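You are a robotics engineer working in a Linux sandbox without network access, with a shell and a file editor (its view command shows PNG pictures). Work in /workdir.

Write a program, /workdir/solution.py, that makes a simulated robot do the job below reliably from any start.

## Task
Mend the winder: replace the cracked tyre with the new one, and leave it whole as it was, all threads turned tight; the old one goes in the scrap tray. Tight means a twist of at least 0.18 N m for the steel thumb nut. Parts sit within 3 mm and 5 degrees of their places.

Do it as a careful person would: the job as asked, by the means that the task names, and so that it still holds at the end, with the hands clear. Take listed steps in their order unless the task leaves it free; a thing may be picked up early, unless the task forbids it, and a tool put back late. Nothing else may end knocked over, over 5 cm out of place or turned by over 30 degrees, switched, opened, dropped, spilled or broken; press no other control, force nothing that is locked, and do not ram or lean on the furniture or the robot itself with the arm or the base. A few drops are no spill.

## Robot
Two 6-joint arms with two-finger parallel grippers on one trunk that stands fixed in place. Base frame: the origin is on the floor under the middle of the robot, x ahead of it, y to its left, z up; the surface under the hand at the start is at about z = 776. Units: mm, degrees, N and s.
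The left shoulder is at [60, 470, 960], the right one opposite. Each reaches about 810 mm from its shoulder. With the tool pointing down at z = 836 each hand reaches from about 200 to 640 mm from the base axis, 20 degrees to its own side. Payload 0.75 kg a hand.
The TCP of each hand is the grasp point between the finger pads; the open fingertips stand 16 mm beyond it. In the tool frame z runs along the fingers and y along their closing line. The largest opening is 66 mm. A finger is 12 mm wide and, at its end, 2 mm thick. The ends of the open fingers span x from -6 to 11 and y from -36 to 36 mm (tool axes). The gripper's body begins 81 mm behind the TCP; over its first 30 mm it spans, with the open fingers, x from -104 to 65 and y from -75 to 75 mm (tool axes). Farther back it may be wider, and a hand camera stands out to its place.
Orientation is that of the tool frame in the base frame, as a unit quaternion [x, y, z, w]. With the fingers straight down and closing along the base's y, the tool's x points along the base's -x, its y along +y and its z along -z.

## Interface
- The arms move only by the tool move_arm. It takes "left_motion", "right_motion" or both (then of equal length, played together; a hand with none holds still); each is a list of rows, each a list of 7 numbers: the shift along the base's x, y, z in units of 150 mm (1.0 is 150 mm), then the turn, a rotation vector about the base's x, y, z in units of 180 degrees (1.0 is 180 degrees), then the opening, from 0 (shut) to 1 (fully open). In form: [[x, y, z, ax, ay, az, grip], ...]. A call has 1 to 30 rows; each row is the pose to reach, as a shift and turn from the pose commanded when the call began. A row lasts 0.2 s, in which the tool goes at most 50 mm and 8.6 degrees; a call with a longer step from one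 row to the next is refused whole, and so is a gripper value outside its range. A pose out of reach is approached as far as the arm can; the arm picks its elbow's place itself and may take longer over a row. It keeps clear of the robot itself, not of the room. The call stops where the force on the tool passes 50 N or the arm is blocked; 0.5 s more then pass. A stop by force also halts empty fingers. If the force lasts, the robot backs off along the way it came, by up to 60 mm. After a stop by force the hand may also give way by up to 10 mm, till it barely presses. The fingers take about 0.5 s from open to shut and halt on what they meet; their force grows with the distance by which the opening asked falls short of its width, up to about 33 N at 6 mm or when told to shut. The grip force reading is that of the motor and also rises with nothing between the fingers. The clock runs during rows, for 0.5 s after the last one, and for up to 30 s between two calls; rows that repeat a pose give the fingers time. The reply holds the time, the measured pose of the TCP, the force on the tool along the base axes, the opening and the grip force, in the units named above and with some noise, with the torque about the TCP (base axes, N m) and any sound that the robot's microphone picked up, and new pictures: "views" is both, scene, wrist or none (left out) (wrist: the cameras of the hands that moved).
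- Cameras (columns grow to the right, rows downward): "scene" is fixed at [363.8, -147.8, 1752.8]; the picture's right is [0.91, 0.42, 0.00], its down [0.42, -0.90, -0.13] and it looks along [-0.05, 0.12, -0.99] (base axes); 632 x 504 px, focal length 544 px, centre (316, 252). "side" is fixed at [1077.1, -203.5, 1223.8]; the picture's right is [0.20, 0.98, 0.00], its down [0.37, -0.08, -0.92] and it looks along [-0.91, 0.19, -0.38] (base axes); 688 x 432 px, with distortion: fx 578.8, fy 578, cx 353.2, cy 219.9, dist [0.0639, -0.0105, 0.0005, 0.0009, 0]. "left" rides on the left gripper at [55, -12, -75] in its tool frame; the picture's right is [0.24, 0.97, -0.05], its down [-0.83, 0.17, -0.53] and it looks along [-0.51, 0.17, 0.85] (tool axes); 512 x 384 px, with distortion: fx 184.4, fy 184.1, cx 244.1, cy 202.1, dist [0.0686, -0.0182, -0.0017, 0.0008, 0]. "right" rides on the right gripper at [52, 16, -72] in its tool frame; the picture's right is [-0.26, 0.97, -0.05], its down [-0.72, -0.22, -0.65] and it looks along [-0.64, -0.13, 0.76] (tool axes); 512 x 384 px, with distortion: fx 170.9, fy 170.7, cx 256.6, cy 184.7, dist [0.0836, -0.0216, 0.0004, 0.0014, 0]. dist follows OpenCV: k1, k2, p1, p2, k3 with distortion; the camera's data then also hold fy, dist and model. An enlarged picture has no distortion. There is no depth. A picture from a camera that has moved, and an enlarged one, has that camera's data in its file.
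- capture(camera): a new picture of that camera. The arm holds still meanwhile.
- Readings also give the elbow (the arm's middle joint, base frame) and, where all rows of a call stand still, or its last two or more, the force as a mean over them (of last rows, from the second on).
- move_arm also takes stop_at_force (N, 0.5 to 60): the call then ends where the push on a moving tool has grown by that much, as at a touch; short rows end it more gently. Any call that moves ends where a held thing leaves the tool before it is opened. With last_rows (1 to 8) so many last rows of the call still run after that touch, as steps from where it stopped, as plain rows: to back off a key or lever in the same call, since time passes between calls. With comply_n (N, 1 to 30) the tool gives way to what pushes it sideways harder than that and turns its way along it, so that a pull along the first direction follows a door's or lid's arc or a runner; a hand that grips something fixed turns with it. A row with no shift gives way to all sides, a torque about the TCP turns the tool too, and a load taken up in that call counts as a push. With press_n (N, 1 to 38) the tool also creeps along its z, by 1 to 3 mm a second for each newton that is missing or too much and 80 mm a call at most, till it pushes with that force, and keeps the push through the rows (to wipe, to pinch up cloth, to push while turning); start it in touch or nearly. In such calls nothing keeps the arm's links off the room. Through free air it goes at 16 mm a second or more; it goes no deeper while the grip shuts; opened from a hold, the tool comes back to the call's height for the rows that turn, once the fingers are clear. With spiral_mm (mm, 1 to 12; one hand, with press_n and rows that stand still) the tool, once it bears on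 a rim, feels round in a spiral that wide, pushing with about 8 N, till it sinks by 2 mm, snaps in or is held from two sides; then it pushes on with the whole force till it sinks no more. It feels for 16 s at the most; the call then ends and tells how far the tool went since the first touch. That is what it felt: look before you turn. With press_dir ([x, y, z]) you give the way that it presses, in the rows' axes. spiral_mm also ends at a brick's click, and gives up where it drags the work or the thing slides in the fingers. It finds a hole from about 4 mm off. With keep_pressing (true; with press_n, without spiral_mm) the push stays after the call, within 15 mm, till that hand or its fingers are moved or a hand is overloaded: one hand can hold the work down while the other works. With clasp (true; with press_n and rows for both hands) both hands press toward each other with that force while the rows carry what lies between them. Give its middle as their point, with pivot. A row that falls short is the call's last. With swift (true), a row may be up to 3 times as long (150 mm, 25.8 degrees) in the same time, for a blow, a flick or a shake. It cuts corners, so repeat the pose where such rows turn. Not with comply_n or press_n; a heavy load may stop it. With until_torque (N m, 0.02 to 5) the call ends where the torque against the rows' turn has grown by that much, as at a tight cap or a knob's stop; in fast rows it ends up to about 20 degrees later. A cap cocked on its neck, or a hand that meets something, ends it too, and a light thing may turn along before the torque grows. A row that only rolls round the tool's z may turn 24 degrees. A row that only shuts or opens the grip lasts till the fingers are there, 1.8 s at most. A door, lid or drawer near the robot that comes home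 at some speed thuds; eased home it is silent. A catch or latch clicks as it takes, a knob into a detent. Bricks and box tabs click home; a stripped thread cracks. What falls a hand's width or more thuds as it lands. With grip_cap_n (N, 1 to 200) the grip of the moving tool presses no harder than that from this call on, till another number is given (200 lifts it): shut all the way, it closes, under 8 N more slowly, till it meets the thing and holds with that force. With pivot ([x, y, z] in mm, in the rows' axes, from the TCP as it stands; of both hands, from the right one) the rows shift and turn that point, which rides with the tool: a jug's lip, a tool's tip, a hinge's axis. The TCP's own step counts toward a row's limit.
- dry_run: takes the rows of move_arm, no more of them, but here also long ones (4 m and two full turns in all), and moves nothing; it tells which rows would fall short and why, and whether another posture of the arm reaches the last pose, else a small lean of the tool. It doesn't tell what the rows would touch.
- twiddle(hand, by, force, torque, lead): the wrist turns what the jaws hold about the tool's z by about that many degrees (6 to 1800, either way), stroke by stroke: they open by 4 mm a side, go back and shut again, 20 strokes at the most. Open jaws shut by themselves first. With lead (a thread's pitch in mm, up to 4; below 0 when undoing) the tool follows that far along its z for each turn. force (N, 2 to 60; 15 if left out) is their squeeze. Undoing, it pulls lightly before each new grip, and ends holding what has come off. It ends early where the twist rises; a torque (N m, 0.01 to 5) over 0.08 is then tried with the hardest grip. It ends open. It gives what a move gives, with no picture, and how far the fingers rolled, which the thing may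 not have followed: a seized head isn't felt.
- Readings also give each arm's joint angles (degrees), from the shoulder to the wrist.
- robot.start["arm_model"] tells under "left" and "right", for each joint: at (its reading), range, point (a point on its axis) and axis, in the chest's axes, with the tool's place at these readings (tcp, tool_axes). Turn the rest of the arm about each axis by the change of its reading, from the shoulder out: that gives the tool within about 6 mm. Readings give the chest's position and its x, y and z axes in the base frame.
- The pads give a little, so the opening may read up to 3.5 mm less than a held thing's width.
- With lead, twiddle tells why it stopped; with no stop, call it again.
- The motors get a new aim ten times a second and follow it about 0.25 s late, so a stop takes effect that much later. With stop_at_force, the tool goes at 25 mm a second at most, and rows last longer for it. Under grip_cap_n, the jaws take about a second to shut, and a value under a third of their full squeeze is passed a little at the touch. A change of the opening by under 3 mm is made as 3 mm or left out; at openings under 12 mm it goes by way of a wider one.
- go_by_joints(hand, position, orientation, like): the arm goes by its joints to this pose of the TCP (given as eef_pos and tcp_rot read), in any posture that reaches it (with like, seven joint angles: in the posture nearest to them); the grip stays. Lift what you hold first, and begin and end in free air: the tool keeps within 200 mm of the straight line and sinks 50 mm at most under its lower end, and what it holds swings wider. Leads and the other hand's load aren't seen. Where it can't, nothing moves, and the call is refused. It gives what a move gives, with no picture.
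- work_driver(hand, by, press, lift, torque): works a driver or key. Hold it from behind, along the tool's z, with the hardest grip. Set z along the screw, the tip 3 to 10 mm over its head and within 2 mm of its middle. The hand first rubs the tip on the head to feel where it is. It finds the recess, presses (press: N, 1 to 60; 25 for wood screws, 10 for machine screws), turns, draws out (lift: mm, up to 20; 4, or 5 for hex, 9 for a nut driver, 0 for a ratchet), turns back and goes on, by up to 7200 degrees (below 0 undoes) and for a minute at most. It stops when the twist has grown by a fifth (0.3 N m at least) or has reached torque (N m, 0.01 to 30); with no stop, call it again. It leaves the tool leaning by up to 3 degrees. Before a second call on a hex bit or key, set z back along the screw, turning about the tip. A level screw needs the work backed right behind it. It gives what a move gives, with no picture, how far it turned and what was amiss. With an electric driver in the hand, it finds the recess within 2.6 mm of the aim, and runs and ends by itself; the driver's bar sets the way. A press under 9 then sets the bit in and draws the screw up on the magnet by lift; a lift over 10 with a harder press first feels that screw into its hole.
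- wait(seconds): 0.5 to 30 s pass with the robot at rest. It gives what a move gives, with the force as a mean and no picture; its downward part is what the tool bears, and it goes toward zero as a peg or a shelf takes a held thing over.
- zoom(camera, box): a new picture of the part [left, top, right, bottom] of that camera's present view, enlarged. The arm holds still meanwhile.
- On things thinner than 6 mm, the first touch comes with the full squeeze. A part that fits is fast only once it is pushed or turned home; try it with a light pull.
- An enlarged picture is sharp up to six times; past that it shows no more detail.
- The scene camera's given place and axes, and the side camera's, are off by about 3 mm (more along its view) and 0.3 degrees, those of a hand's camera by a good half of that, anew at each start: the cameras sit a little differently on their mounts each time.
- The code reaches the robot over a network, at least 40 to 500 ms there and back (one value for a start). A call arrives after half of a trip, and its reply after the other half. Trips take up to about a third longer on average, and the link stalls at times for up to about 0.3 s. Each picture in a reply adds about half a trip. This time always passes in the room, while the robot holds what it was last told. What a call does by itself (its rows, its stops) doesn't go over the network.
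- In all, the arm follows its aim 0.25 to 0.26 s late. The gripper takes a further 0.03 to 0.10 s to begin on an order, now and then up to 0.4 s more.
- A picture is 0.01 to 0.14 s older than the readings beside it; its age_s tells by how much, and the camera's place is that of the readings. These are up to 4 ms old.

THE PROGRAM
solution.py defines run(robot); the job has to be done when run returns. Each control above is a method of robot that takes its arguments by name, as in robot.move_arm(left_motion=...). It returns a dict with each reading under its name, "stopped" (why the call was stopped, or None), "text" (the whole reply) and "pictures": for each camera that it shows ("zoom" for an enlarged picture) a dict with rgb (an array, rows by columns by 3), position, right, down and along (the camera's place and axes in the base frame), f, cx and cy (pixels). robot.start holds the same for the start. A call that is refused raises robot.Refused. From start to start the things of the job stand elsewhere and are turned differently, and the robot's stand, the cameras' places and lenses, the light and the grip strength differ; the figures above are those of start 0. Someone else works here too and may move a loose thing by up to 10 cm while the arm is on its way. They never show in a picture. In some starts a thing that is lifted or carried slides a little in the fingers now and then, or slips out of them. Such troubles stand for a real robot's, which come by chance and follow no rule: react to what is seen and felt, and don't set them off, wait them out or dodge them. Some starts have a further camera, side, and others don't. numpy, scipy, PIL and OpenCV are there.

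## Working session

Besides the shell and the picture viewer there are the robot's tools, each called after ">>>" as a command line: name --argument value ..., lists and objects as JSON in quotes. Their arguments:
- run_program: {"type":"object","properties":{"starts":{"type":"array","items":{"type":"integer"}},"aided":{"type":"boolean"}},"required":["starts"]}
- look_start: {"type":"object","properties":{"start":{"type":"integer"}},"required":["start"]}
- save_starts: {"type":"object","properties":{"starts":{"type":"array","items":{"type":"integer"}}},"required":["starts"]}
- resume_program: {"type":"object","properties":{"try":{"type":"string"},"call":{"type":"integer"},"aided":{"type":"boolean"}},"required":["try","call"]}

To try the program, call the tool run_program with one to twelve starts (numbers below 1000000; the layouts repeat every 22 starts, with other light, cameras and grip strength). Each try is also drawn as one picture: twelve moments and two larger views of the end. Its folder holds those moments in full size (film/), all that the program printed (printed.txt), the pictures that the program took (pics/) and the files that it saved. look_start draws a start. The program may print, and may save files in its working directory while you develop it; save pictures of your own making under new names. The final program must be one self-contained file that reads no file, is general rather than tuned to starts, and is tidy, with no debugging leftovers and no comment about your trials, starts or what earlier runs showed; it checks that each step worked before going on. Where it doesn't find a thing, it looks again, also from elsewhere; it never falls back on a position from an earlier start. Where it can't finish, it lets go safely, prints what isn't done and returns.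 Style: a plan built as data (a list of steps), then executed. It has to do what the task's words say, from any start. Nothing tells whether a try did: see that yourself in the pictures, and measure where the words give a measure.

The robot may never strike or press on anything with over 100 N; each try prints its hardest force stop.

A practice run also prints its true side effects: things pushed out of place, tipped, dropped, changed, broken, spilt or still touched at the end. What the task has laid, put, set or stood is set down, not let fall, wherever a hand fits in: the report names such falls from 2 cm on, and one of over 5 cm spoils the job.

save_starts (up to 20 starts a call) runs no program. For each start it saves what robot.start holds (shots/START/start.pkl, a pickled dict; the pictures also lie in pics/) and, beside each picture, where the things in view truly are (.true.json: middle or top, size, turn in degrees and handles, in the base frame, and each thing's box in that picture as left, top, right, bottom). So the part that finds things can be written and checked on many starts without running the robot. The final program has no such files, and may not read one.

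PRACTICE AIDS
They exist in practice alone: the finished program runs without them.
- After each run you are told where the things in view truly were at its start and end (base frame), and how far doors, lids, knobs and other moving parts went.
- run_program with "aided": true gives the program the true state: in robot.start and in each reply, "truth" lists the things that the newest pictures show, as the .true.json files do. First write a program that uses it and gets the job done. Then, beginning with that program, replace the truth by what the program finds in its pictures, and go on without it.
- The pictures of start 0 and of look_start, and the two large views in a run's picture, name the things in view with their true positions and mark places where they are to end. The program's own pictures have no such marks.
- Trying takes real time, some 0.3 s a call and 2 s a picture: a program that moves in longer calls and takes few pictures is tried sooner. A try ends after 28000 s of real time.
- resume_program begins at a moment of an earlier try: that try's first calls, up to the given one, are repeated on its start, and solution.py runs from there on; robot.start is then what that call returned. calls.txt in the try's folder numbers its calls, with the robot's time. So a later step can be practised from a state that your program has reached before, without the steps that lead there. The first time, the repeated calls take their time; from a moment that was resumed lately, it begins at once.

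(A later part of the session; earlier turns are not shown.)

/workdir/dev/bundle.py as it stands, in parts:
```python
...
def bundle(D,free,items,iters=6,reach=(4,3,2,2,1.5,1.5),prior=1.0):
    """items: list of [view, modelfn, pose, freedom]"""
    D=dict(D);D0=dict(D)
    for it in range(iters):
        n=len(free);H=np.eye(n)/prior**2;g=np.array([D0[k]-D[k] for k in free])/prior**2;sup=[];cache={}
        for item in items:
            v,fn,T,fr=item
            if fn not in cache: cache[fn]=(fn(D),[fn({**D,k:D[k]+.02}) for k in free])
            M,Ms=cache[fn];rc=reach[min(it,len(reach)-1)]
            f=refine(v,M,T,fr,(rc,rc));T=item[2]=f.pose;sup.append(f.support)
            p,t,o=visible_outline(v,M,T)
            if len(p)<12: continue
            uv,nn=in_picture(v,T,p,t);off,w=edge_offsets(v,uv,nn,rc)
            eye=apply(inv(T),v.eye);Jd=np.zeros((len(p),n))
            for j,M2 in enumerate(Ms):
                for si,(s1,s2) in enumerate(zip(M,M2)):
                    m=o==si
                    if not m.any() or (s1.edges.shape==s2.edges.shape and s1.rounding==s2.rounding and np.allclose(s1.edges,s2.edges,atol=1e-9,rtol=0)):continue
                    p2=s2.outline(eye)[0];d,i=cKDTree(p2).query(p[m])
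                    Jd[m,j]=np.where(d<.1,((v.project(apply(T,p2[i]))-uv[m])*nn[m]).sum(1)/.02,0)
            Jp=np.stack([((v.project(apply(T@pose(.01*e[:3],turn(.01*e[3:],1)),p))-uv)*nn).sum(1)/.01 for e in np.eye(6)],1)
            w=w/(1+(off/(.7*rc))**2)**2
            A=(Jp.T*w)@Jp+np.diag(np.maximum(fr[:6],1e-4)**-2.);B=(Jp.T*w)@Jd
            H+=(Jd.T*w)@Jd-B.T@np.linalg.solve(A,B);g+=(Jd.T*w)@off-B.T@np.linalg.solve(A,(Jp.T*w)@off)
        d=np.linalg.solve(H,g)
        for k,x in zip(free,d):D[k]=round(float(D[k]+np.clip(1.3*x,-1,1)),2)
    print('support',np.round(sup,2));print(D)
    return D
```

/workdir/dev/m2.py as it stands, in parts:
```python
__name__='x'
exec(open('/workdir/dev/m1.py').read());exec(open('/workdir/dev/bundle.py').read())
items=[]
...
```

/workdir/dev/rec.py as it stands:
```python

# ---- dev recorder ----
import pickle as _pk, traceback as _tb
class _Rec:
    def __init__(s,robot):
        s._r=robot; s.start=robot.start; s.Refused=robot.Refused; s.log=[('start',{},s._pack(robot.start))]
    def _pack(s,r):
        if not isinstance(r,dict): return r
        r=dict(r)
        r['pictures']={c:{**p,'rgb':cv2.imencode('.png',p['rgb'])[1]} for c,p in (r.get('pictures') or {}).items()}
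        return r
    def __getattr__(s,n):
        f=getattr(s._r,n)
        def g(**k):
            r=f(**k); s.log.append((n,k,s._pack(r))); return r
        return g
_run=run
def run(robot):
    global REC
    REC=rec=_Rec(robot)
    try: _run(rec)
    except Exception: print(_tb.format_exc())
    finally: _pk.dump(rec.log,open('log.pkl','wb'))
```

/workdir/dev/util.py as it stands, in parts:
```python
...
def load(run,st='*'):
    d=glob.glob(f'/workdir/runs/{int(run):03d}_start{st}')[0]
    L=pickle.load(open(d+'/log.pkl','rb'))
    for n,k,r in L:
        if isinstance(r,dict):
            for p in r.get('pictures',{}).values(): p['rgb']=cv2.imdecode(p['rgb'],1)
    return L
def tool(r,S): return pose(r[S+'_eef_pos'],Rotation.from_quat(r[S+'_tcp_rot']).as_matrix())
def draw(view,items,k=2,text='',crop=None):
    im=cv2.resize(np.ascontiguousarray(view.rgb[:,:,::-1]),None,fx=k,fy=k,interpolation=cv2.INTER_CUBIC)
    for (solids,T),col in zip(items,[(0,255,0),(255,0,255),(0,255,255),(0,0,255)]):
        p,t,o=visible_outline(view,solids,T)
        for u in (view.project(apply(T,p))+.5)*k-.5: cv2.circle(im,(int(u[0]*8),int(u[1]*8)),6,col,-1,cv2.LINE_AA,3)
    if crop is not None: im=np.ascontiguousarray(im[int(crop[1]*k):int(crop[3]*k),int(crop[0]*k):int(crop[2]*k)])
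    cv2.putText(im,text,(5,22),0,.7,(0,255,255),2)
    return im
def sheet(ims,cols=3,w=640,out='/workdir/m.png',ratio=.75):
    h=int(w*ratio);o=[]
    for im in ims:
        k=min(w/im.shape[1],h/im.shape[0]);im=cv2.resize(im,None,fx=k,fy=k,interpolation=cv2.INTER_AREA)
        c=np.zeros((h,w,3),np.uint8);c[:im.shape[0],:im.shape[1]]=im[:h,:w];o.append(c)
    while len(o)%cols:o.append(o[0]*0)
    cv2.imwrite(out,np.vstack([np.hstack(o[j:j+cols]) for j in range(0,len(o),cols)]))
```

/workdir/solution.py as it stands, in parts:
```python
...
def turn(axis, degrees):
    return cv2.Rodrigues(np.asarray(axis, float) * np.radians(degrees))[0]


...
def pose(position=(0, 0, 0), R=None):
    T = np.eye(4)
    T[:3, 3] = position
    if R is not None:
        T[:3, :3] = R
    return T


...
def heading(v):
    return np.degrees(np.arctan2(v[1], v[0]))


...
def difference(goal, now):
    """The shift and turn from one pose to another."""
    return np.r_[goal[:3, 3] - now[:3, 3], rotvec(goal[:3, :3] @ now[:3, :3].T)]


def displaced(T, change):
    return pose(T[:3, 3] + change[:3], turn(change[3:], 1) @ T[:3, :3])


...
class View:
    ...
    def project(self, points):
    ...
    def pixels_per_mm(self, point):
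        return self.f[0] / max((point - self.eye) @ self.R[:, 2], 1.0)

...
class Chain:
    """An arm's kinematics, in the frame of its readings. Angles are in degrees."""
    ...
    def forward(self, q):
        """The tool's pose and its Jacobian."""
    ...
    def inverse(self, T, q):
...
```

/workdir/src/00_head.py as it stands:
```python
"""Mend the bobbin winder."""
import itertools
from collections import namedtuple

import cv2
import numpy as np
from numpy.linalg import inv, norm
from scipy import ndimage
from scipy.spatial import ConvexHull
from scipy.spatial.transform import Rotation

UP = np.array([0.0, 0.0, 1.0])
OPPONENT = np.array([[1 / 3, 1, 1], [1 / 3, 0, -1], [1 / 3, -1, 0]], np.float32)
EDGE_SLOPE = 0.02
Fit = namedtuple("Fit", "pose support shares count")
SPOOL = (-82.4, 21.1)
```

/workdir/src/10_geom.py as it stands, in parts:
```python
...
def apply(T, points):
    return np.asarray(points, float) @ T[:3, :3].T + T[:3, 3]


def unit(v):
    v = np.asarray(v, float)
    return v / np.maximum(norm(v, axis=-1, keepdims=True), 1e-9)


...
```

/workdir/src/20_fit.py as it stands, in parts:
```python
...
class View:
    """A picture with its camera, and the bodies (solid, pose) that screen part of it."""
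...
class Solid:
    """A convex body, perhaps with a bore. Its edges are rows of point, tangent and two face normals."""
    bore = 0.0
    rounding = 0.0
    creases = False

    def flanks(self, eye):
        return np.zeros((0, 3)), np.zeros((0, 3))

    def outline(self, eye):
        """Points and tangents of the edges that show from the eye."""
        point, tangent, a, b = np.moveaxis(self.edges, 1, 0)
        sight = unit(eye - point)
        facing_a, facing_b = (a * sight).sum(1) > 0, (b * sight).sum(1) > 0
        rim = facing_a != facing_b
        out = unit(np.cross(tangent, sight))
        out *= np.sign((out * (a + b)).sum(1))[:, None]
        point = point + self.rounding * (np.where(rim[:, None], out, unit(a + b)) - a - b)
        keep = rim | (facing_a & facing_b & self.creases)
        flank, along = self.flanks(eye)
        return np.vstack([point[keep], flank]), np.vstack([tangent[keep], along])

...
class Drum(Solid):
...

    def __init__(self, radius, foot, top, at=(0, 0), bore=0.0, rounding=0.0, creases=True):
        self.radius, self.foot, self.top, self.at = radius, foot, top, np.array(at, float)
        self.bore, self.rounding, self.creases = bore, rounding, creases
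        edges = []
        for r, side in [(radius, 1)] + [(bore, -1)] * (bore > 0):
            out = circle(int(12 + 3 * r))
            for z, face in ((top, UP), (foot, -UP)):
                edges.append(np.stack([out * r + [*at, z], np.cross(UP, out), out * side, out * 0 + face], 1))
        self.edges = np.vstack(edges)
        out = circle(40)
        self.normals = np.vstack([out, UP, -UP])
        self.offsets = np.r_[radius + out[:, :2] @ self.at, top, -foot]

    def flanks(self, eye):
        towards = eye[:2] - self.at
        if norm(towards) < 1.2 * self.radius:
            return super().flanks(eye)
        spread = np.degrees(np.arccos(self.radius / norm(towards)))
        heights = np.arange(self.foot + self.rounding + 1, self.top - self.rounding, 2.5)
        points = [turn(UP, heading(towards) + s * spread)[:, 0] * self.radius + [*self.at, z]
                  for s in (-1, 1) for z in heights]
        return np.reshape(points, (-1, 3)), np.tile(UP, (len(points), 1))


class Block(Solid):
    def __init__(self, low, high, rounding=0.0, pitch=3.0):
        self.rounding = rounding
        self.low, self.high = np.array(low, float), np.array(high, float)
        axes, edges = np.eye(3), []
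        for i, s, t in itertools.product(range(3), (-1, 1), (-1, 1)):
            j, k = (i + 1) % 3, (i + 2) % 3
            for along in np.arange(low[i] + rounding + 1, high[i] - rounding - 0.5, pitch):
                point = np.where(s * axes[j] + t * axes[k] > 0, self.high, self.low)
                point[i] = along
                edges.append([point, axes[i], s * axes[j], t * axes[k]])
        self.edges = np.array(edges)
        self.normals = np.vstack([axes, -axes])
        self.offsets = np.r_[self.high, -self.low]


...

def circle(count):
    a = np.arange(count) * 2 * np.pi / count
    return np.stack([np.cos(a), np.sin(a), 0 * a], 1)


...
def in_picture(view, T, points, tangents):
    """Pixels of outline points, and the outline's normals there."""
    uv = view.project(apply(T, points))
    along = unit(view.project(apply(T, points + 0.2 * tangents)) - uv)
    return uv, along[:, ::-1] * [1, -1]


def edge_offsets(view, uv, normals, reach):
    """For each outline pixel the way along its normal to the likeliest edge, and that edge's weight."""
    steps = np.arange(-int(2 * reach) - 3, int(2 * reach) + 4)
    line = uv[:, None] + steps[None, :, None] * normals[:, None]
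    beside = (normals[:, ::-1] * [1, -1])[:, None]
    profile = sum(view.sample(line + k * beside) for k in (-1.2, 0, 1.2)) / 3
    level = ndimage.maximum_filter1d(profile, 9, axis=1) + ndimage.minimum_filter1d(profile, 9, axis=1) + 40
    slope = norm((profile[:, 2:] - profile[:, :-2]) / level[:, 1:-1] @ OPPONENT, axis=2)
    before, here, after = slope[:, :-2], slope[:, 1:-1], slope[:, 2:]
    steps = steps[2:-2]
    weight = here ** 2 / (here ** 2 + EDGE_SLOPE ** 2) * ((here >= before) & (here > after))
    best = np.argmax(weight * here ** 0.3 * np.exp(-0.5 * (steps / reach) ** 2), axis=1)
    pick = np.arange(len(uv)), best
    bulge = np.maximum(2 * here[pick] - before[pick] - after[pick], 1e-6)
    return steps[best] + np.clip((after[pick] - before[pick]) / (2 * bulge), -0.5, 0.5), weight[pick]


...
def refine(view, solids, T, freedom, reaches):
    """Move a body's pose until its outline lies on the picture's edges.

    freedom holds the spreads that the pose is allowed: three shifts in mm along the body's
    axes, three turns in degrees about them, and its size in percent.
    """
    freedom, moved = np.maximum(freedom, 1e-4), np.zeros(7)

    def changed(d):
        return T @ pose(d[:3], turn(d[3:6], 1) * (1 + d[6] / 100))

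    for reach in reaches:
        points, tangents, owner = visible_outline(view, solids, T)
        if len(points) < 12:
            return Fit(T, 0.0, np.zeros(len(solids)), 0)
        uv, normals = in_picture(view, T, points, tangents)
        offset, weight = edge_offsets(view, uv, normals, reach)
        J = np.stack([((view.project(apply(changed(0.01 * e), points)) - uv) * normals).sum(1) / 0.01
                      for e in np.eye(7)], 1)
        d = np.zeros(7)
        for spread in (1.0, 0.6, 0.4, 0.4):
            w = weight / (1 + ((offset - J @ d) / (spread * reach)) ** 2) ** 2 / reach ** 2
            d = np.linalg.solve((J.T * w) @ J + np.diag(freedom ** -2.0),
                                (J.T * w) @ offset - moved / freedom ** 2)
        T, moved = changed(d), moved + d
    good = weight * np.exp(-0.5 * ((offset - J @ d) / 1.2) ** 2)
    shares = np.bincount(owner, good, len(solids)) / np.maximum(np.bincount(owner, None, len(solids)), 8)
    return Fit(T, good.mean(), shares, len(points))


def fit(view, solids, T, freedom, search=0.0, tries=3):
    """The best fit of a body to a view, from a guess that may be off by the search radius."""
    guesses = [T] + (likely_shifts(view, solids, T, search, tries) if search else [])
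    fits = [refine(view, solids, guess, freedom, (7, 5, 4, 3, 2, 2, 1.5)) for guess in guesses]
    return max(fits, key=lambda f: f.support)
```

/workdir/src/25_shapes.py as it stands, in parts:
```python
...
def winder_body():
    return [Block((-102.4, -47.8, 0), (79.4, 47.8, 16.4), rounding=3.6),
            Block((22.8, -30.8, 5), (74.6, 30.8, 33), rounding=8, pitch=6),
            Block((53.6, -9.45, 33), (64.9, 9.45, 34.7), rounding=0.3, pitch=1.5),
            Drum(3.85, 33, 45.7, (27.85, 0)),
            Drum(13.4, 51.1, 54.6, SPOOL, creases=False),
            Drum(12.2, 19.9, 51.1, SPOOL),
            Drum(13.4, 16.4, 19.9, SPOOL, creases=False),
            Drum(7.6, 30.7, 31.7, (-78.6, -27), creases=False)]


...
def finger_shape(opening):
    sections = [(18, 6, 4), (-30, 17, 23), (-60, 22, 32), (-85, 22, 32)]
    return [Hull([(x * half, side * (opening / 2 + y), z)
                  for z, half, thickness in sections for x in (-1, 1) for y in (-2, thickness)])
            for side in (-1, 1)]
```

```bash
cd /workdir; python3 - <<'E'
s=open('src/20_fit.py').read()
s=s.replace('''    """A convex body, perhaps with a bore. Its edges are rows of point, tangent and two face normals."""
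    bore = 0.0
    rounding = 0.0
    creases = False
''','''    """A convex body, perhaps with a bore.

    Its edges are rows of point, tangent and two face normals. Its contrast, where known, is
    the change of log colour on leaving it across its outline.
    """
    bore = 0.0
    rounding = 0.0
    creases = False
    contrast = ANY
''')
s=s.replace('''        out *= np.sign((out * (a + b)).sum(1))[:, None]
''','''        flip = np.where((out * (a + b)).sum(1) < 0, -1.0, 1.0)[:, None]
        out, tangent = out * flip, tangent * flip
''')
s=s.replace("rounding=0.0, creases=True):","rounding=0.0, creases=False, contrast=ANY):")
s=s.replace("self.bore, self.rounding, self.creases = bore, rounding, creases","self.bore, self.rounding, self.creases, self.contrast = bore, rounding, creases, contrast")
s=s.replace("np.tile(UP, (len(points), 1))","np.repeat([-UP, UP], len(heights), axis=0)")
s=s.replace('''rounding=0.0, pitch=3.0):
        self.rounding = rounding
''','''rounding=0.0, pitch=3.0, contrast=ANY):
        self.rounding, self.contrast = rounding, contrast
''')
s=s.replace('''def circle(count):''','''class Taper(Hull):
    """The body between two polygons, of which the first is its free end."""

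    def __init__(self, end, root, contrast):
        end, root = np.array(end, float), np.array(root, float)
        super().__init__(np.vstack([end, root]))
        self.contrast = contrast
        sides = unit(np.cross(np.roll(root, -1, 0) - root, root - end))
        sides *= np.sign(((root - root.mean(0)) * sides).sum(1))[:, None]
        cap = unit(end.mean(0) - root.mean(0))
        lines = [(end[i], root[i], sides[i - 1], sides[i]) for i in range(len(end))]
        lines += [(end[i - 1], end[i], sides[i - 1], cap) for i in range(len(end))]
        self.edges = np.array([[p + d * unit(q - p), unit(q - p), a, b]
                               for p, q, a, b in lines for d in np.arange(0.8, norm(q - p) - 0.5, 0.8)])


def circle(count):''')
s=s.replace('''def edge_offsets(view, uv, normals, reach):''','''def edge_offsets(view, uv, normals, contrasts, reach):''')
s=s.replace('''    slope = norm((profile[:, 2:] - profile[:, :-2]) / level[:, 1:-1] @ OPPONENT, axis=2)
''','''    change = (profile[:, 2:] - profile[:, :-2]) / level[:, 1:-1] @ OPPONENT
    slope = np.where(contrasts.any(1)[:, None], np.einsum("psk,pk->ps", change, contrasts).clip(0),
                     norm(change, axis=2))
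''')
s=s.replace("edge_offsets(view, uv, normals, reach)\n        J","edge_offsets(view, uv, normals, contrasts[owner], reach)\n        J")
s=s.replace('''np.maximum(freedom, 1e-4), np.zeros(7)
''','''np.maximum(freedom, 1e-4), np.zeros(7)
    contrasts = np.array([solid.contrast for solid in solids], float)
''')
s=s.replace("outline's normals there","outline's outward normals there")
s=s.replace("return uv, along[:, ::-1] * [1, -1]","return uv, along[:, ::-1] * [-1, 1]")
s=s.replace('''    guesses = [T] + (likely_shifts(view, solids, T, search, tries) if search else [])
    fits = [refine(view, solids, guess, freedom, (7, 5, 4, 3, 2, 2, 1.5)) for guess in guesses]
''','''    fits = [refine(view, solids, T, freedom, NARROW)]
    if search:
        fits += [refine(view, solids, guess, freedom, reaches)
                 for guess in likely_shifts(view, solids, T, search, tries) for reaches in (NARROW, WIDE)]
''')
open('src/20_fit.py','w').write(s)
s=open('src/25_shapes.py').read()
s=s.replace(", creases=False","").replace("rounding=3.6)","rounding=3.6, contrast=BLUE)").replace("pitch=1.5)","pitch=1.5, contrast=RED)").replace("(27.85, 0))","(27.85, 0), creases=True)").replace("19.9, 51.1, SPOOL)","19.9, 51.1, SPOOL, creases=True)")
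open('src/25_shapes.py','w').write(s)
s=open('dev/bundle.py').read()
s=s.replace("edge_offsets(v,uv,nn,rc)","edge_offsets(v,uv,nn,np.array([x.contrast for x in M],float)[o],rc)")
open('dev/bundle.py','w').write(s)
E
cat >> src/00_head.py <<'E'
ANY, BLUE, RED, WARM, BLACK = (0, 0, 0), (0, 1, 0), (0, 0, -1), (0, -1, 0), (1, 0, 0)
NARROW = (5, 4, 3, 2, 2, 1.5)
WIDE = (14, 11, 9, 7) + NARROW
E
python3 dev/an3.py | tr -s ' ' | grep -A9 '12 right'
cat > dev/f1.py <<'E'
exec(open('/workdir/dev/util.py').read());exec(open('/workdir/dev/bundle.py').read())
D=dict(a0=-3,b0=4,t0=2,z=16,a1=-9,b1=11,t1=13,y0=0,y1=0,u1=13)
import functools
@functools.cache
def mk(w):
    def fn(D):
        g=type('o',(),D)
        return [Taper([(g.a0,s*(w/2+g.y0),g.z),(g.b0,s*(w/2+g.y0),g.z),(g.b0,s*(w/2+g.t0),g.z),(g.a0,s*(w/2+g.t0),g.z)],[(g.a1,s*(w/2+g.y1),-10),(g.b1,s*(w/2+g.y1),-10),(g.b1,s*(w/2+g.t1),-10),(g.a1,s*(w/2+g.t1),-10)],BLACK) for s in(-1,1)]
    return fn
items=[];fr=[1.7,1.7,2,.15,.15,.15,0]
for n,k,r in load(4)[1:]:
    if 'right_eef_pos' in r: last=r
    if n=='zoom' and last['right_grip_width']>5:
        v=View(r['pictures']['zoom']);fn=mk(last['right_grip_width']);items.append([v,fn,tool(last,'right'),fr])
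if __name__=='__main__':
  ims=[draw(items[i][0],[(items[i][1](D),items[i][2])]) for i in(8,10)]
  for i in range(40):
    s=pickle.load(open(f'shots/{i}/start.pkl','rb'))
    for S in('left','right'): items.append([View(s['pictures'][S]),mk(66),tool(s,S),fr])
  for it in items: it.append(it[2])
  for rnd in range(3):
    its=[[v,fn,T0 if rnd==0 else fit(v,fn(D),T0,fr,4,1).pose,[.01]*6+[0] if rnd==0 else fr] for v,fn,T,_,T0 in items]
    import io,contextlib
    with contextlib.redirect_stdout(io.StringIO()): D=bundle(D,[k for k in D if k!='u1'],its[11:] if rnd==0 else its,6,(9,8,7,6,5) if rnd==0 else (4,3,2),prior=1 if rnd==0 else .3)
    d=np.array([apply(inv(a[4]),b[2][:3,3]) for a,b in zip(items,its)]);print(D,'\n',np.median(d[11:],0),d[11:].std(0),d[:11].mean(0),d[:11].std(0),d[12])
  sheet([draw(its[i][0],[(its[i][1](D),its[i][2])]) for i in(7,10)],2,800)
E
python3 dev/f1.py
```

```text
12 right 22
 [ 36. 49. 41. -85.] [1.2 1.1 4.2] [-5.4 -0.3 -0.1] 0.84
 [ 38. 44. 52. -79.] [1.6 1.3 2.4] [-5.2 -0.4 0.7] 0.89
 [ 40. 25. 89. -45.] [5.2 0.4 3.5] [-4.4 -0. 2.5] 0.88
 [ 37. 48. 45. -85.] [-0.3 2.3 3.9] [-5.4 -0.5 0.1] 0.85
 [ 36. 21. 91. -53.] [5.4 0.2 1.5] [-4.5 -0.2 2.4] 0.89
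 [ 45. 37. 65. -51.] [-0.2 0.5 3.6] [-4.9 -0.1 0.8] 0.88
 [ 41. 49. 39. -83.] [0.9 2.7 2.4] [-5.2 -0.4 -0.4] 0.88
 [ 50. 42. 58. -27.] [3.6 2.8 2. ] [-4.9 -0.1 1.3] 0.88
 [ 38. 20. 95. -46.] [3.3 1.3 4.8] [-4.5 0.2 2.2] 0.84
{'a0': -0.8, 'b0': 8.6, 't0': 2.41, 'z': 15.84, 'a1': -10.84, 'b1': 14.43, 't1': 11.87, 'y0': -0.14, 'y1': 2.76, 'u1': 13} 
 [ 0. -0.  0.] [0. 0. 0.] [-0.  0. -0.] [0. 0. 0.] [-0.  0. -0.]
{'a0': -1.21, 'b0': 8.61, 't0': 1.94, 'z': 15.99, 'a1': -10.19, 'b1': 14.13, 't1': 12.5, 'y0': 0.09, 'y1': 2.46, 'u1': 13} 
 [ 0.04 -0.55  0.5 ] [1.49 1.17 2.13] [-2.12  1.47  0.79] [0.29 0.15 0.38] [-1.88  1.4   0.19]
{'a0': -1.24, 'b0': 8.61, 't0': 1.92, 'z': 16.0, 'a1': -10.14, 'b1': 14.08, 't1': 12.67, 'y0': 0.12, 'y1': 2.46, 'u1': 13} 
 [ 0.   -0.54  0.61] [1.49 1.17 2.14] [-2.18  1.46  0.91] [0.3  0.15 0.42] [-1.92  1.39  0.28]
```

View /workdir/m.png

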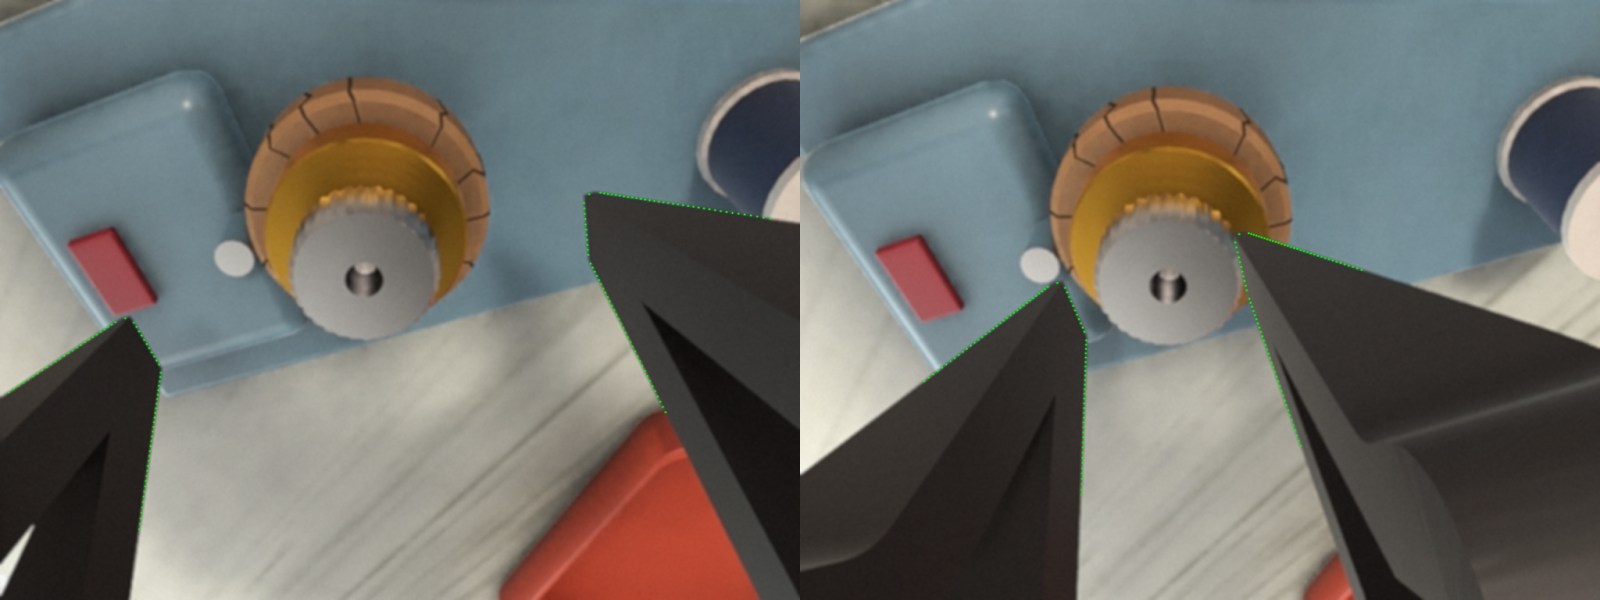

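```bash
cd /workdir; cat >> src/25_shapes.py <<'E'


def fingertip_shape(opening):
    def section(side, back, front, inner, outer, z):
        return [(x, side * (opening / 2 + y), z)
                for x, y in ((back, inner), (front, inner), (front, outer), (back, outer))]
    return [Taper(section(side, -1.3, 8.55, 0.1, 1.9, FINGERTIP), section(side, -10.2, 14.0, 2.45, 12.7, -10), BLACK)
            for side in (-1, 1)]
E
cat >> src/00_head.py <<'E'
FINGERTIP = 16.0
WIDE_OPEN = 66.0
DOWN = np.diag([-1.0, 1.0, -1.0])
E
cat > src/35_arm.py <<'E'


class Arm:
    """One arm. Its public poses are true poses: the readings with their measured error taken out."""
    SAG = np.array([0, -1.35, -0.5, 0, 0.1, 0])
    PLAY = np.array([0.18, 1.15, 0.4, 0.15, 0.25, 0.25])
    ROW_UNITS = np.array([150, 150, 150, 180, 180, 180.0])

    def __init__(self, robot, side):
        self.robot, self.side = robot, side
        self.chain = Chain(robot.start, side)
        self.reply = robot.start
        self.aim = self.read
        self.opening = WIDE_OPEN
        self.sag = self.SAG.copy()
        self.error = np.zeros(6)
        picture = robot.start["pictures"][side]
        axes = np.array([picture[name] for name in ("right", "down", "along")]).T
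        self.mount = inv(self.read) @ pose(picture["position"], axes)
        self.wiggle = 0

    def reading(self, name):
        return np.array(self.reply[f"{self.side}_{name}"], float)

    @property
    def read(self):
        return pose(self.reading("eef_pos"), Rotation.from_quat(self.reading("tcp_rot")).as_matrix())

    @property
    def joints(self):
        return self.chain.inverse(self.read, self.reading("joint angles")[Chain.JOINTS])

    @property
    def width(self):
        return float(self.reading("grip_width"))

    @property
    def tool(self):
        return displaced(self.read, self.error_at(self.read))

    def bearing(self, point):
        return heading(point[:2] - self.chain.shoulder[:2])

    def error_at(self, T):
        """The readings' error swings round with the arm's first joint."""
        return (self.error.reshape(2, 3) @ turn(UP, self.bearing(T[:3, 3])).T).ravel()

    def learn(self, true_pose):
        swung = turn(UP, self.bearing(true_pose[:3, 3]))
        self.error = (difference(true_pose, self.read).reshape(2, 3) @ swung).ravel()

    def as_read(self, T):
        return displaced(T, -self.error_at(T))

    def upright(self, point, roll=0.0):
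        """The tool pointing down; at roll 0 its camera is on the side of the shoulder."""
        return pose(point, turn(UP, self.bearing(point) + roll) @ DOWN)

    def look(self, at=None, radius=None):
        """A view in the tool's frame; given a point and a radius there, enlarged on that."""
        if at is None:
            picture = self.robot.capture(camera=self.side)["pictures"][self.side]
        else:
            picture = enlarged(self.robot, self.side, self.mounted(self.robot.start["pictures"][self.side]),
                               at, radius)
        return self.mounted(picture)

    def mounted(self, picture):
        place = dict(zip(("right", "down", "along", "position"), self.mount[:3].T))
        return View({**picture, **place}, [(finger, np.eye(4)) for finger in finger_shape(self.width)])

    def play(self, aims, **options):
        """Command these poses, one to a row."""
        for first in range(0, len(aims), 30):
            batch = aims[first:first + 30]
            rows = [[*map(float, difference(aim, self.aim) / self.ROW_UNITS), self.opening / WIDE_OPEN]
                    for aim in batch]
            self.reply = self.robot.move_arm(**{f"{self.side}_motion": rows}, **options)
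            self.aim = batch[-1]
            if self.reply["stopped"]:
                self.aim = self.read
                return False
        return True

    def anchor(self):
        """In free air, give the robot an absolute pose, so that its command is known exactly."""
        aim = pose(5 * UP) @ self.read
        self.reply = self.robot.go_by_joints(
            hand=self.side, position=aim[:3, 3].tolist(), like=self.reading("joint angles").tolist(),
            orientation=Rotation.from_matrix(aim[:3, :3]).as_quat().tolist())
        self.aim = aim

    def command_for(self, before, after, lag):
        """The joint command that takes the joints from before to after, through their friction."""
        move = after - before
        lag = np.where(move > 0.04, np.maximum(lag, self.sag + self.PLAY), lag)
        lag = np.where(move < -0.04, np.minimum(lag, self.sag - self.PLAY), lag)
        return after + lag

    def note_sag(self, before):
        after = self.joints
        moved = after - before
        middle = self.chain.inverse(self.aim, after) - after - np.sign(moved) * self.PLAY
        self.sag = np.where(np.abs(moved) > 0.15, middle, self.sag)

    def travel(self, *goals, step=25.0, **options):
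        """Go along straight lines through the goals."""
        here, q = self.read, self.joints
        self.sag = self.SAG.copy()
        before, lag, aims = q, self.sag, []
        for goal in map(self.as_read, goals):
            way = difference(goal, here)
            count = int(max(norm(way[:3]) / step, norm(way[3:]) / 7.0)) + 1
            for i in range(count):
                before, q = q, self.chain.inverse(displaced(here, way * (i + 1) / count), q)
                command = self.command_for(before, q, lag)
                lag = command - q
                aims.append(self.chain.forward(command)[0])
            here = goal
        done = self.play(in_short_steps(self.aim, aims), **options)
        self.note_sag(self.joints - (q - before))
        return done

    def nudge(self, change, rows=1, **options):
        """A small move from where the tool is. The stiff shoulder joint rests if the others can do it."""
        q = self.joints
        after = self.chain.inverse(displaced(self.read, change), q)
        lag = self.chain.inverse(self.aim, q) - q
        J = self.chain.forward(q)[1]
        weights = np.array([1, 1, 1, 0.8, 0.8, 0.8])
        without = np.insert(np.linalg.lstsq(np.delete(J, 1, 1) * weights[:, None], change * weights)[0], 1, 0)
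        if norm((J @ without - change)[3:]) < 0.7 and norm(change[:3]) < 20:
            after = q + without
            lag[1] = np.clip(lag[1], self.sag[1] - 0.4, self.sag[1] + 0.4)
        command = self.command_for(q, after, lag)
        way = difference(self.chain.forward(command)[0], self.aim)
        aims = [displaced(self.aim, way * (i + 1) / rows) for i in range(rows)]
        if self.wiggle == 1:
            aims.insert(-1, self.chain.forward(command + [0, 0.5 * np.sign(self.sag[1] - lag[1]), 0, 0, 0, 0])[0])
        if self.wiggle == 2:
            aims[-1:] = [aims[-1] @ pose(R=turn(UP, a)) for a in (2, -2, 0)]
        if self.wiggle == 3:
            aims += aims[-1:] * 2
        done = self.play(in_short_steps(self.aim, aims), **options)
        self.note_sag(q)
        return done

    def settle(self, goal, tolerance=0.8, tries=6):
        for _ in range(tries):
            miss = difference(goal, self.tool)
            if norm(miss[:3]) < tolerance and norm(miss[3:]) < 1.0:
                break
            self.nudge(miss)

    def set_grip(self, opening, force=200):
        self.opening = float(np.clip(opening, 0, WIDE_OPEN))
        self.play([self.aim] * 2, grip_cap_n=force)


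def in_short_steps(start, aims):
    """The same poses, with more between them where a step is too long for one row."""
    steps = []
    for aim in aims:
        way = difference(aim, start)
        count = int(max(norm(way[:3]) / 48, norm(way[3:]) / 8.3)) + 1
        steps += [displaced(start, way * (i + 1) / count) for i in range(count)]
        start = aim
    return steps


def enlarged(robot, camera, view, point, radius):
    """A new picture of the part of a camera's view round a point."""
    half = np.clip(radius * view.pixels_per_mm(point), view.size[1] / 12, view.size[1] / 2.4)
    half = half * view.size / view.size[1]
    middle = np.clip(view.project(point), half, view.size - half)
    return robot.zoom(camera=camera, box=[int(v) for v in (*(middle - half), *(middle + half))])["pictures"]["zoom"]
E
cat > dev/x.py <<'E'
np.set_printoptions(precision=2,suppress=True,linewidth=200)
def run(robot):
    a=Arm(robot,'right');a.anchor();rng=np.random.default_rng(0);sh=a.chain.shoulder
    for r in (530,585):
      for wig in range(4):
        a.wiggle=wig;E=[];rng=np.random.default_rng(0)
        for i in range(7):
            p=np.r_[sh[:2]+r*turn(UP,30)[:2,0],870]+rng.uniform(-1,1,3)*[4,4,20]
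            G=a.upright(p,rng.uniform(-20,20));a.travel(G);e=[]
            for k in range(6):
                d=difference(G,a.tool);e.append((norm(d[:2]),abs(d[2]),norm(d[3:])))
                if k<5:a.nudge(d)
            E.append(e)
        print(r,wig,*np.mean(E,0).T.round(1))
E
cat src/*.py dev/x.py dev/rec.py > solution.py
```

```text
(no output)
```

>>> run_program --starts '[12]'

```text
start 12: the program ran to its end; ended at 499 s after 337 calls; force stops 0; side effects: none; picture: runs/006_start12/film.png
truly, at the start (base frame, mm): table bobbin winder middle [418.0, 9.0, 813.0], turned -83.0 degrees; new tyre middle [403.0, -160.0, 793.0], turned 69.0 degrees; brass clamp disc middle [419.0, -3.0, 835.0], turned -83.0 degrees; steel thumb nut middle [419.0, -3.0, 846.0], turned -83.0 degrees; cracked tyre middle [419.0, -3.0, 825.0], turned -83.0 degrees; scrap top [448.0, 184.0, 784.0], turned -84.0 degrees; spare tyre board middle [428.0, -194.0, 784.0], turned -93.0 degrees; scrap tray middle [448.0, 184.0, 790.0], turned -84.0 degrees
truly, at the end (base frame, mm): table bobbin winder middle [418.0, 9.0, 813.0], turned -83.0 degrees; new tyre middle [403.0, -160.0, 793.0], turned 69.0 degrees; brass clamp disc middle [419.0, -3.0, 835.0], turned -83.0 degrees; steel thumb nut middle [419.0, -3.0, 846.0], turned -83.0 degrees; cracked tyre middle [419.0, -3.0, 825.0], turned -83.0 degrees; scrap top [448.0, 184.0, 784.0], turned -84.0 degrees; spare tyre board middle [428.0, -194.0, 784.0], turned -93.0 degrees; steel washer middle [738.0, -66.0, 782.0], turned 122.0 degrees; steel washer middle [764.0, -231.0, 782.0], turned 52.0 degrees; steel ruler middle [662.0, -407.0, 780.0], turned 130.0 degrees; pen cap middle [797.0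, -393.0, 786.0], turned -58.0 degrees; ballpoint pen middle [846.0, -361.0, 785.0], turned -58.0 degrees; scrap tray middle [448.0, 184.0, 790.0], turned -84.0 degrees; quilting ruler middle [913.0, -169.0, 782.0], turned 94.0 degrees; paper pattern middle [905.0, -43.0, 780.0], its own corners [[1003.0, -357.0, 786.0], [1153.0, 208.0, 780.0], [630.0, 176.0, 780.0], [855.0, -376.0, 780.0]], 100% lying open
530 0 [1.4 1.  0.7 1.1 1.3 1.3] [1.6 0.8 1.1 1.3 0.8 0.6] [0.3 0.5 0.4 0.3 0.4 0.6]
530 1 [1.2 1.7 1.7 1.6 1.2 1.5] [1.4 2.2 1.1 1.3 2.  1.5] [0.3 0.5 0.5 0.6 0.4 0.6]
530 2 [1.  1.2 1.1 1.2 1.2 1.5] [1.5 0.8 1.2 1.6 1.2 1.1] [0.3 0.6 0.6 0.7 0.7 0.7]
530 3 [1.2 1.  1.2 1.6 1.1 1. ] [2.3 1.1 1.1 1.4 1.7 0.9] [0.5 0.5 0.5 0.6 0.5 0.5]
585 0 [1.6 1.7 1.  1.  1.3 1.6] [3.1 2.5 3.4 4.4 5.5 3.8] [0.4 0.7 0.6 0.4 0.5 0.7]
585 1 [0.9 1.5 1.8 1.3 2.1 2.5] [4.4 4.1 5.4 2.2 5.2 3.8] [0.5 0.8 0.8 0.7 0.7 0.9]
585 2 [1.  1.3 1.7 1.9 1.8 1.9] [2.9 2.7 4.6 4.6 3.2 2.7] [0.4 0.7 0.8 0.9 0.8 0.9]
585 3 [1.9 1.8 1.5 1.7 1.8 2.2] [4.8 4.3 3.9 1.8 2.6 2.1] [0.6 0.7 0.6 0.6 0.5 0.7]
```

```bash
cd /workdir; cat > dev/an4.py <<'E'
exec(open('/workdir/dev/util.py').read())
def track(L,S):
    ch=Chain(L[0][2],S);aim=None;out=[]
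    for n,k,r in L[1:]:
        if n=='go_by_joints' and k['hand']==S: aim=pose(k['position'],Rotation.from_quat(k['orientation']).as_matrix());rows=[]
        elif n=='move_arm' and S+'_motion' in k: rows=k[S+'_motion'];aim=displaced(aim,np.array(rows[-1][:6])*Arm.ROW_UNITS)
        else: continue
        q=np.array(r[S+'_joint angles'])[Chain.JOINTS];J=ch.forward(q)[1]
        tau=-(np.degrees(J[:3]).T@np.array(r[S+'_ft_force'])/1000+J[3:].T@np.array(r[S+'_torque']))
        out.append((q,ch.inverse(aim,q),tau,len(rows),aim,ch.inverse(tool(r,S),q)))
    return out
if __name__=='__main__':
    o=track(load(sys.argv[1]),'right')
    for i in list(range(7,19))+list(range(175,193))+list(range(301,313)):
        q,c,tau,n,_,q2=o[i];print(i,n,'dc',(c-o[i-1][1])[:5].round(1),'dq',(q-o[i-1][0])[:5].round(1),'lag',(c-q)[:5].round(1),'tau',tau[[1,2,4]].round(1))
    print(np.std([x[0]-x[5] for x in o[170:]],0),np.mean([x[0]-x[5] for x in o[170:]],0))
E
python3 dev/an4.py 6 | tr -s ' '
```

```text
7 5 dc [ 0.4 -2.1 -4.5 0.3 4.8] dq [ 0.4 -0.1 -3.7 -0.1 4.5] lag [ 0.2 -3.1 -0.4 0.2 -0.2] tau [-3.8 -2.6 -0.3]
8 1 dc [-0.4 -0.6 1.4 0.2 -1.1] dq [-0.1 -0.7 0.6 0.3 -1.2] lag [-0.1 -3. 0.4 0.1 -0.1] tau [0.8 4.9 3.9]
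9 1 dc [ 0.4 0.7 0.1 -0.4 1. ] dq [ 0. 0. 0.1 -0.1 0.8] lag [ 0.3 -2.3 0.4 -0.2 0.1] tau [1. 4.4 3.5]
10 1 dc [ 0.1 0. 0. -0. -0.8] dq [ 0. 0. 0. 0. -0.2] lag [ 0.3 -2.3 0.4 -0.2 -0.5] tau [1. 3.4 2.3]
11 1 dc [ 0.1 -0. -0. 0. -0.1] dq [ 0.2 0. 0. -0.1 -0.2] lag [ 0.2 -2.3 0.4 -0.1 -0.4] tau [1.9 4.5 3. ]
12 1 dc [-0.5 -0. -0. 0.3 0.7] dq [0. 0. 0. 0. 0.4] lag [-0.3 -2.3 0.3 0.2 -0.1] tau [0.3 3.2 2.8]
13 5 dc [ 0.3 -1.1 -1.4 0.1 1.2] dq [-0.1 -0.4 -0.7 0.2 1.1] lag [ 0.1 -2.9 -0.4 0.1 0. ] tau [-1.9 0.8 1.7]
14 1 dc [ 0.2 0.7 -0.8 -0.3 0.9] dq [ 0. 0. -0.2 0. 0.6] lag [ 0.3 -2.2 -1. -0.2 0.3] tau [-3.5 -3.2 -1. ]
15 1 dc [ 0.1 -0. -0.1 -0.2 -0. ] dq [ 0.2 0. -0.6 -0.3 0.4] lag [ 0.2 -2.2 -0.6 -0.1 -0.1] tau [-3.5 -3.8 -1.5]
16 1 dc [-0.5 0. 1.3 0.6 -1. ] dq [-0.1 0. 0.8 0.4 -1. ] lag [-0.2 -2.1 -0. 0. -0.1] tau [1.6 5.1 3.6]
17 1 dc [ 0. -0. -1.1 -0.4 1. ] dq [-0.1 0. -0.1 -0.1 0.5] lag [-0.1 -2.1 -1.1 -0.3 0.5] tau [-2.9 -2.2 -0.4]
18 1 dc [ 0.4 0. -0.3 -0.1 0.1] dq [ 0.2 0. -0.1 -0.2 0.1] lag [ 0.1 -2.1 -1.2 -0.2 0.5] tau [-3.5 -3.1 -1. ]
175 5 dc [ 0.8 1.9 -7.1 -0.4 5.5] dq [ 0.5 2.6 -8.7 -0.3 6.2] lag [ 0.1 -1. 0.2 -0.2 -0.4] tau [-3.8 -5.8 -5.4]
176 1 dc [-0. -0.8 -0.4 0.3 0.4] dq [ 0.2 0.2 -0.7 -0.1 0.2] lag [-0.1 -2. 0.5 0.2 -0.2] tau [2.9 3.7 3.1]
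177 1 dc [-0.6 -0.8 -0.1 0.1 0.4] dq [-0.3 0. -0.1 0. 0.3] lag [-0.3 -2.7 0.5 0.3 -0.1] tau [-0.1 1.5 2.3]
178 1 dc [ 0. -0.8 -0.1 0. 0.1] dq [-0.1 0.1 -1.3 0.2 1.1] lag [-0.2 -3.6 1.7 0.2 -1.1] tau [2.8 4.7 4.8]
179 1 dc [ 0.4 0.7 1.9 -0.4 -1.4] dq [ 0. -0.4 3. -0.1 -2.1] lag [ 0.2 -2.4 0.6 -0.2 -0.4] tau [2.6 4.4 4.3]
180 1 dc [ 0.1 0.7 -2. -0. 1.2] dq [0.2 0. 0. 0. 0.2] lag [ 0.1 -1.7 -1.4 -0.2 0.6] tau [-3.4 -3.5 -2.4]
181 5 dc [ 0.2 -2.4 1.6 0.1 -0.2] dq [ 0. -1.4 1.3 0.1 0.1] lag [ 0.3 -2.7 -1.1 -0.2 0.3] tau [3. 6.3 6.5]
182 1 dc [ 0.1 0.7 -1.2 -0.1 0.4] dq [ 0.1 -0.1 -1. 0. 0.4] lag [ 0.2 -1.8 -1.3 -0.4 0.3] tau [-3.8 -3.7 -2.4]
183 1 dc [-0.4 -0.8 -0.2 -0. 0. ] dq [ 0. 0. -0.5 -0.3 0.2] lag [-0.2 -2.6 -1. -0.1 0.1] tau [-4.1 -3. -1.2]
184 1 dc [-0.1 -0.1 1.2 0.6 -0.7] dq [-0.1 -0.2 1.5 0.5 -1.1] lag [-0.2 -2.5 -1.3 -0. 0.5] tau [2.7 6.1 6.5]
185 1 dc [ 0.4 -0.1 -1.5 -0.5 1.1] dq [ 0.1 -0.1 -1.2 -0.3 1. ] lag [ 0.2 -2.5 -1.6 -0.2 0.6] tau [-3.6 -2.1 -0.3]
186 1 dc [ 0. 0.7 1.4 0.3 -1. ] dq [ 0.1 0. 0.3 0. -0.4] lag [ 0.1 -1.8 -0.4 0.1 -0. ] tau [-3.6 -3.7 -2.5]
187 1 dc [-1.1 -1.5 2.9 0.1 -1.6] dq [-0.8 0. 1.6 0. -1.3] lag [-0.2 -3.3 0.8 0.2 -0.4] tau [2.4 5. 5.1]
188 1 dc [-0.1 0.7 -1.3 0. 1.4] dq [-0.2 0. -0.1 0.1 0.9] lag [-0.1 -2.5 -0.4 0.1 0.2] tau [-3.9 -3. -1.3]
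189 1 dc [ 0.6 -0.8 -0.6 -0.3 0.1] dq [ 0.2 0. -1.6 0. 0.9] lag [ 0.2 -3.3 0.6 -0.2 -0.6] tau [-4. -3.1 -1.3]
190 1 dc [-0. -0. 1.9 -0.1 -1.3] dq [ 0. 0. 1.6 -0.3 -1.4] lag [ 0.2 -3.3 0.9 -0. -0.5] tau [0.6 3.6 4.6]
191 1 dc [-0.4 -0.1 -1.3 0.5 1.1] dq [-0.2 0. -0.1 0.5 0.6] lag [ 0.1 -3.4 -0.3 0. -0. ] tau [-4.2 -1.7 0.8]
192 1 dc [ 0.5 0.7 -1.3 -0.6 0. ] dq [ 0.2 -0.2 -0.1 -0.4 -0.4] lag [ 0.3 -2.4 -1.5 -0.2 0.4] tau [-1.9 -0.2 0.9]
301 5 dc [ 0.8 2.5 -8. 0.3 5.5] dq [ 0.5 2.6 -9.8 0.1 6.4] lag [ 0. -1.1 0.5 0.1 -0.7] tau [-3.6 -5.7 -5.6]
302 3 dc [-0.4 -0.8 -0.4 0. 0.2] dq [-0.1 0.2 -0.7 0.1 0.1] lag [-0.2 -2.1 0.8 0. -0.6] tau [-3.6 -4.6 -4. ]
303 3 dc [-0.1 -0.8 -0.2 -0.3 0.3] dq [-0.1 0. 0.6 0. -0.1] lag [-0.2 -2.8 0.1 -0.3 -0.2] tau [2.5 5.3 5.8]
304 3 dc [ 0.4 -0.1 -1.5 -0.1 1. ] dq [ 0.3 -0.2 -0.7 -0.3 0.8] lag [-0. -2.7 -0.8 -0.1 0. ] tau [-4.3 -3. -1. ]
305 3 dc [-0.6 -0. 1.2 0.5 -1.1] dq [-0.2 -0.2 1.4 0.1 -1.5] lag [-0.5 -2.5 -1. 0.3 0.5] tau [3.1 6.1 6.4]
306 3 dc [ 0. 0.7 -1.5 0. 1.2] dq [-0.1 0.1 -0.7 0.2 1. ] lag [-0.4 -1.9 -1.7 0.2 0.7] tau [-3.6 -2.5 -1. ]
307 5 dc [ 0.7 -2.3 3.3 -0.3 -1.4] dq [ 0.2 -1.5 2.7 0. -1. ] lag [ 0.2 -2.7 -1.2 -0.1 0.2] tau [-2. 0.5 2.2]
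308 3 dc [-0.4 0.7 -2.2 -0.1 0.9] dq [-0.2 0.1 -1.7 0. 0.7] lag [ 0. -2. -1.6 -0.2 0.5] tau [-3.1 -2.4 -1. ]
309 3 dc [ 0.5 -0. 1.1 -0.1 -0. ] dq [ 0.4 -0.1 1.3 -0.4 -0.4] lag [ 0.1 -1.9 -1.8 0.1 0.8] tau [2.3 4.6 4.7]
310 3 dc [-0.6 -0. -1.7 0.6 0.8] dq [-0.2 0. -1.2 0.5 0.6] lag [-0.3 -1.9 -2.3 0.2 1.1] tau [-4.2 -3. -1.1]
311 3 dc [ 0. 0. 0.9 -0.5 -0.6] dq [-0.1 0. -0.5 -0.3 0.3] lag [-0.2 -1.9 -0.9 0. 0.1] tau [-4.2 -3.8 -2.3]
312 3 dc [ 0.4 0.1 1.4 0.4 -0.9] dq [ 0. 0. 0.5 0.4 -0.9] lag [ 0.2 -1.8 -0.1 0. 0.1] tau [3.1 4.5 4. ]
[0.03 0.12 0.23 0.05 0.15 0.05] [-0.01 -0.08 0.18 0. -0.1 -0.01]
```

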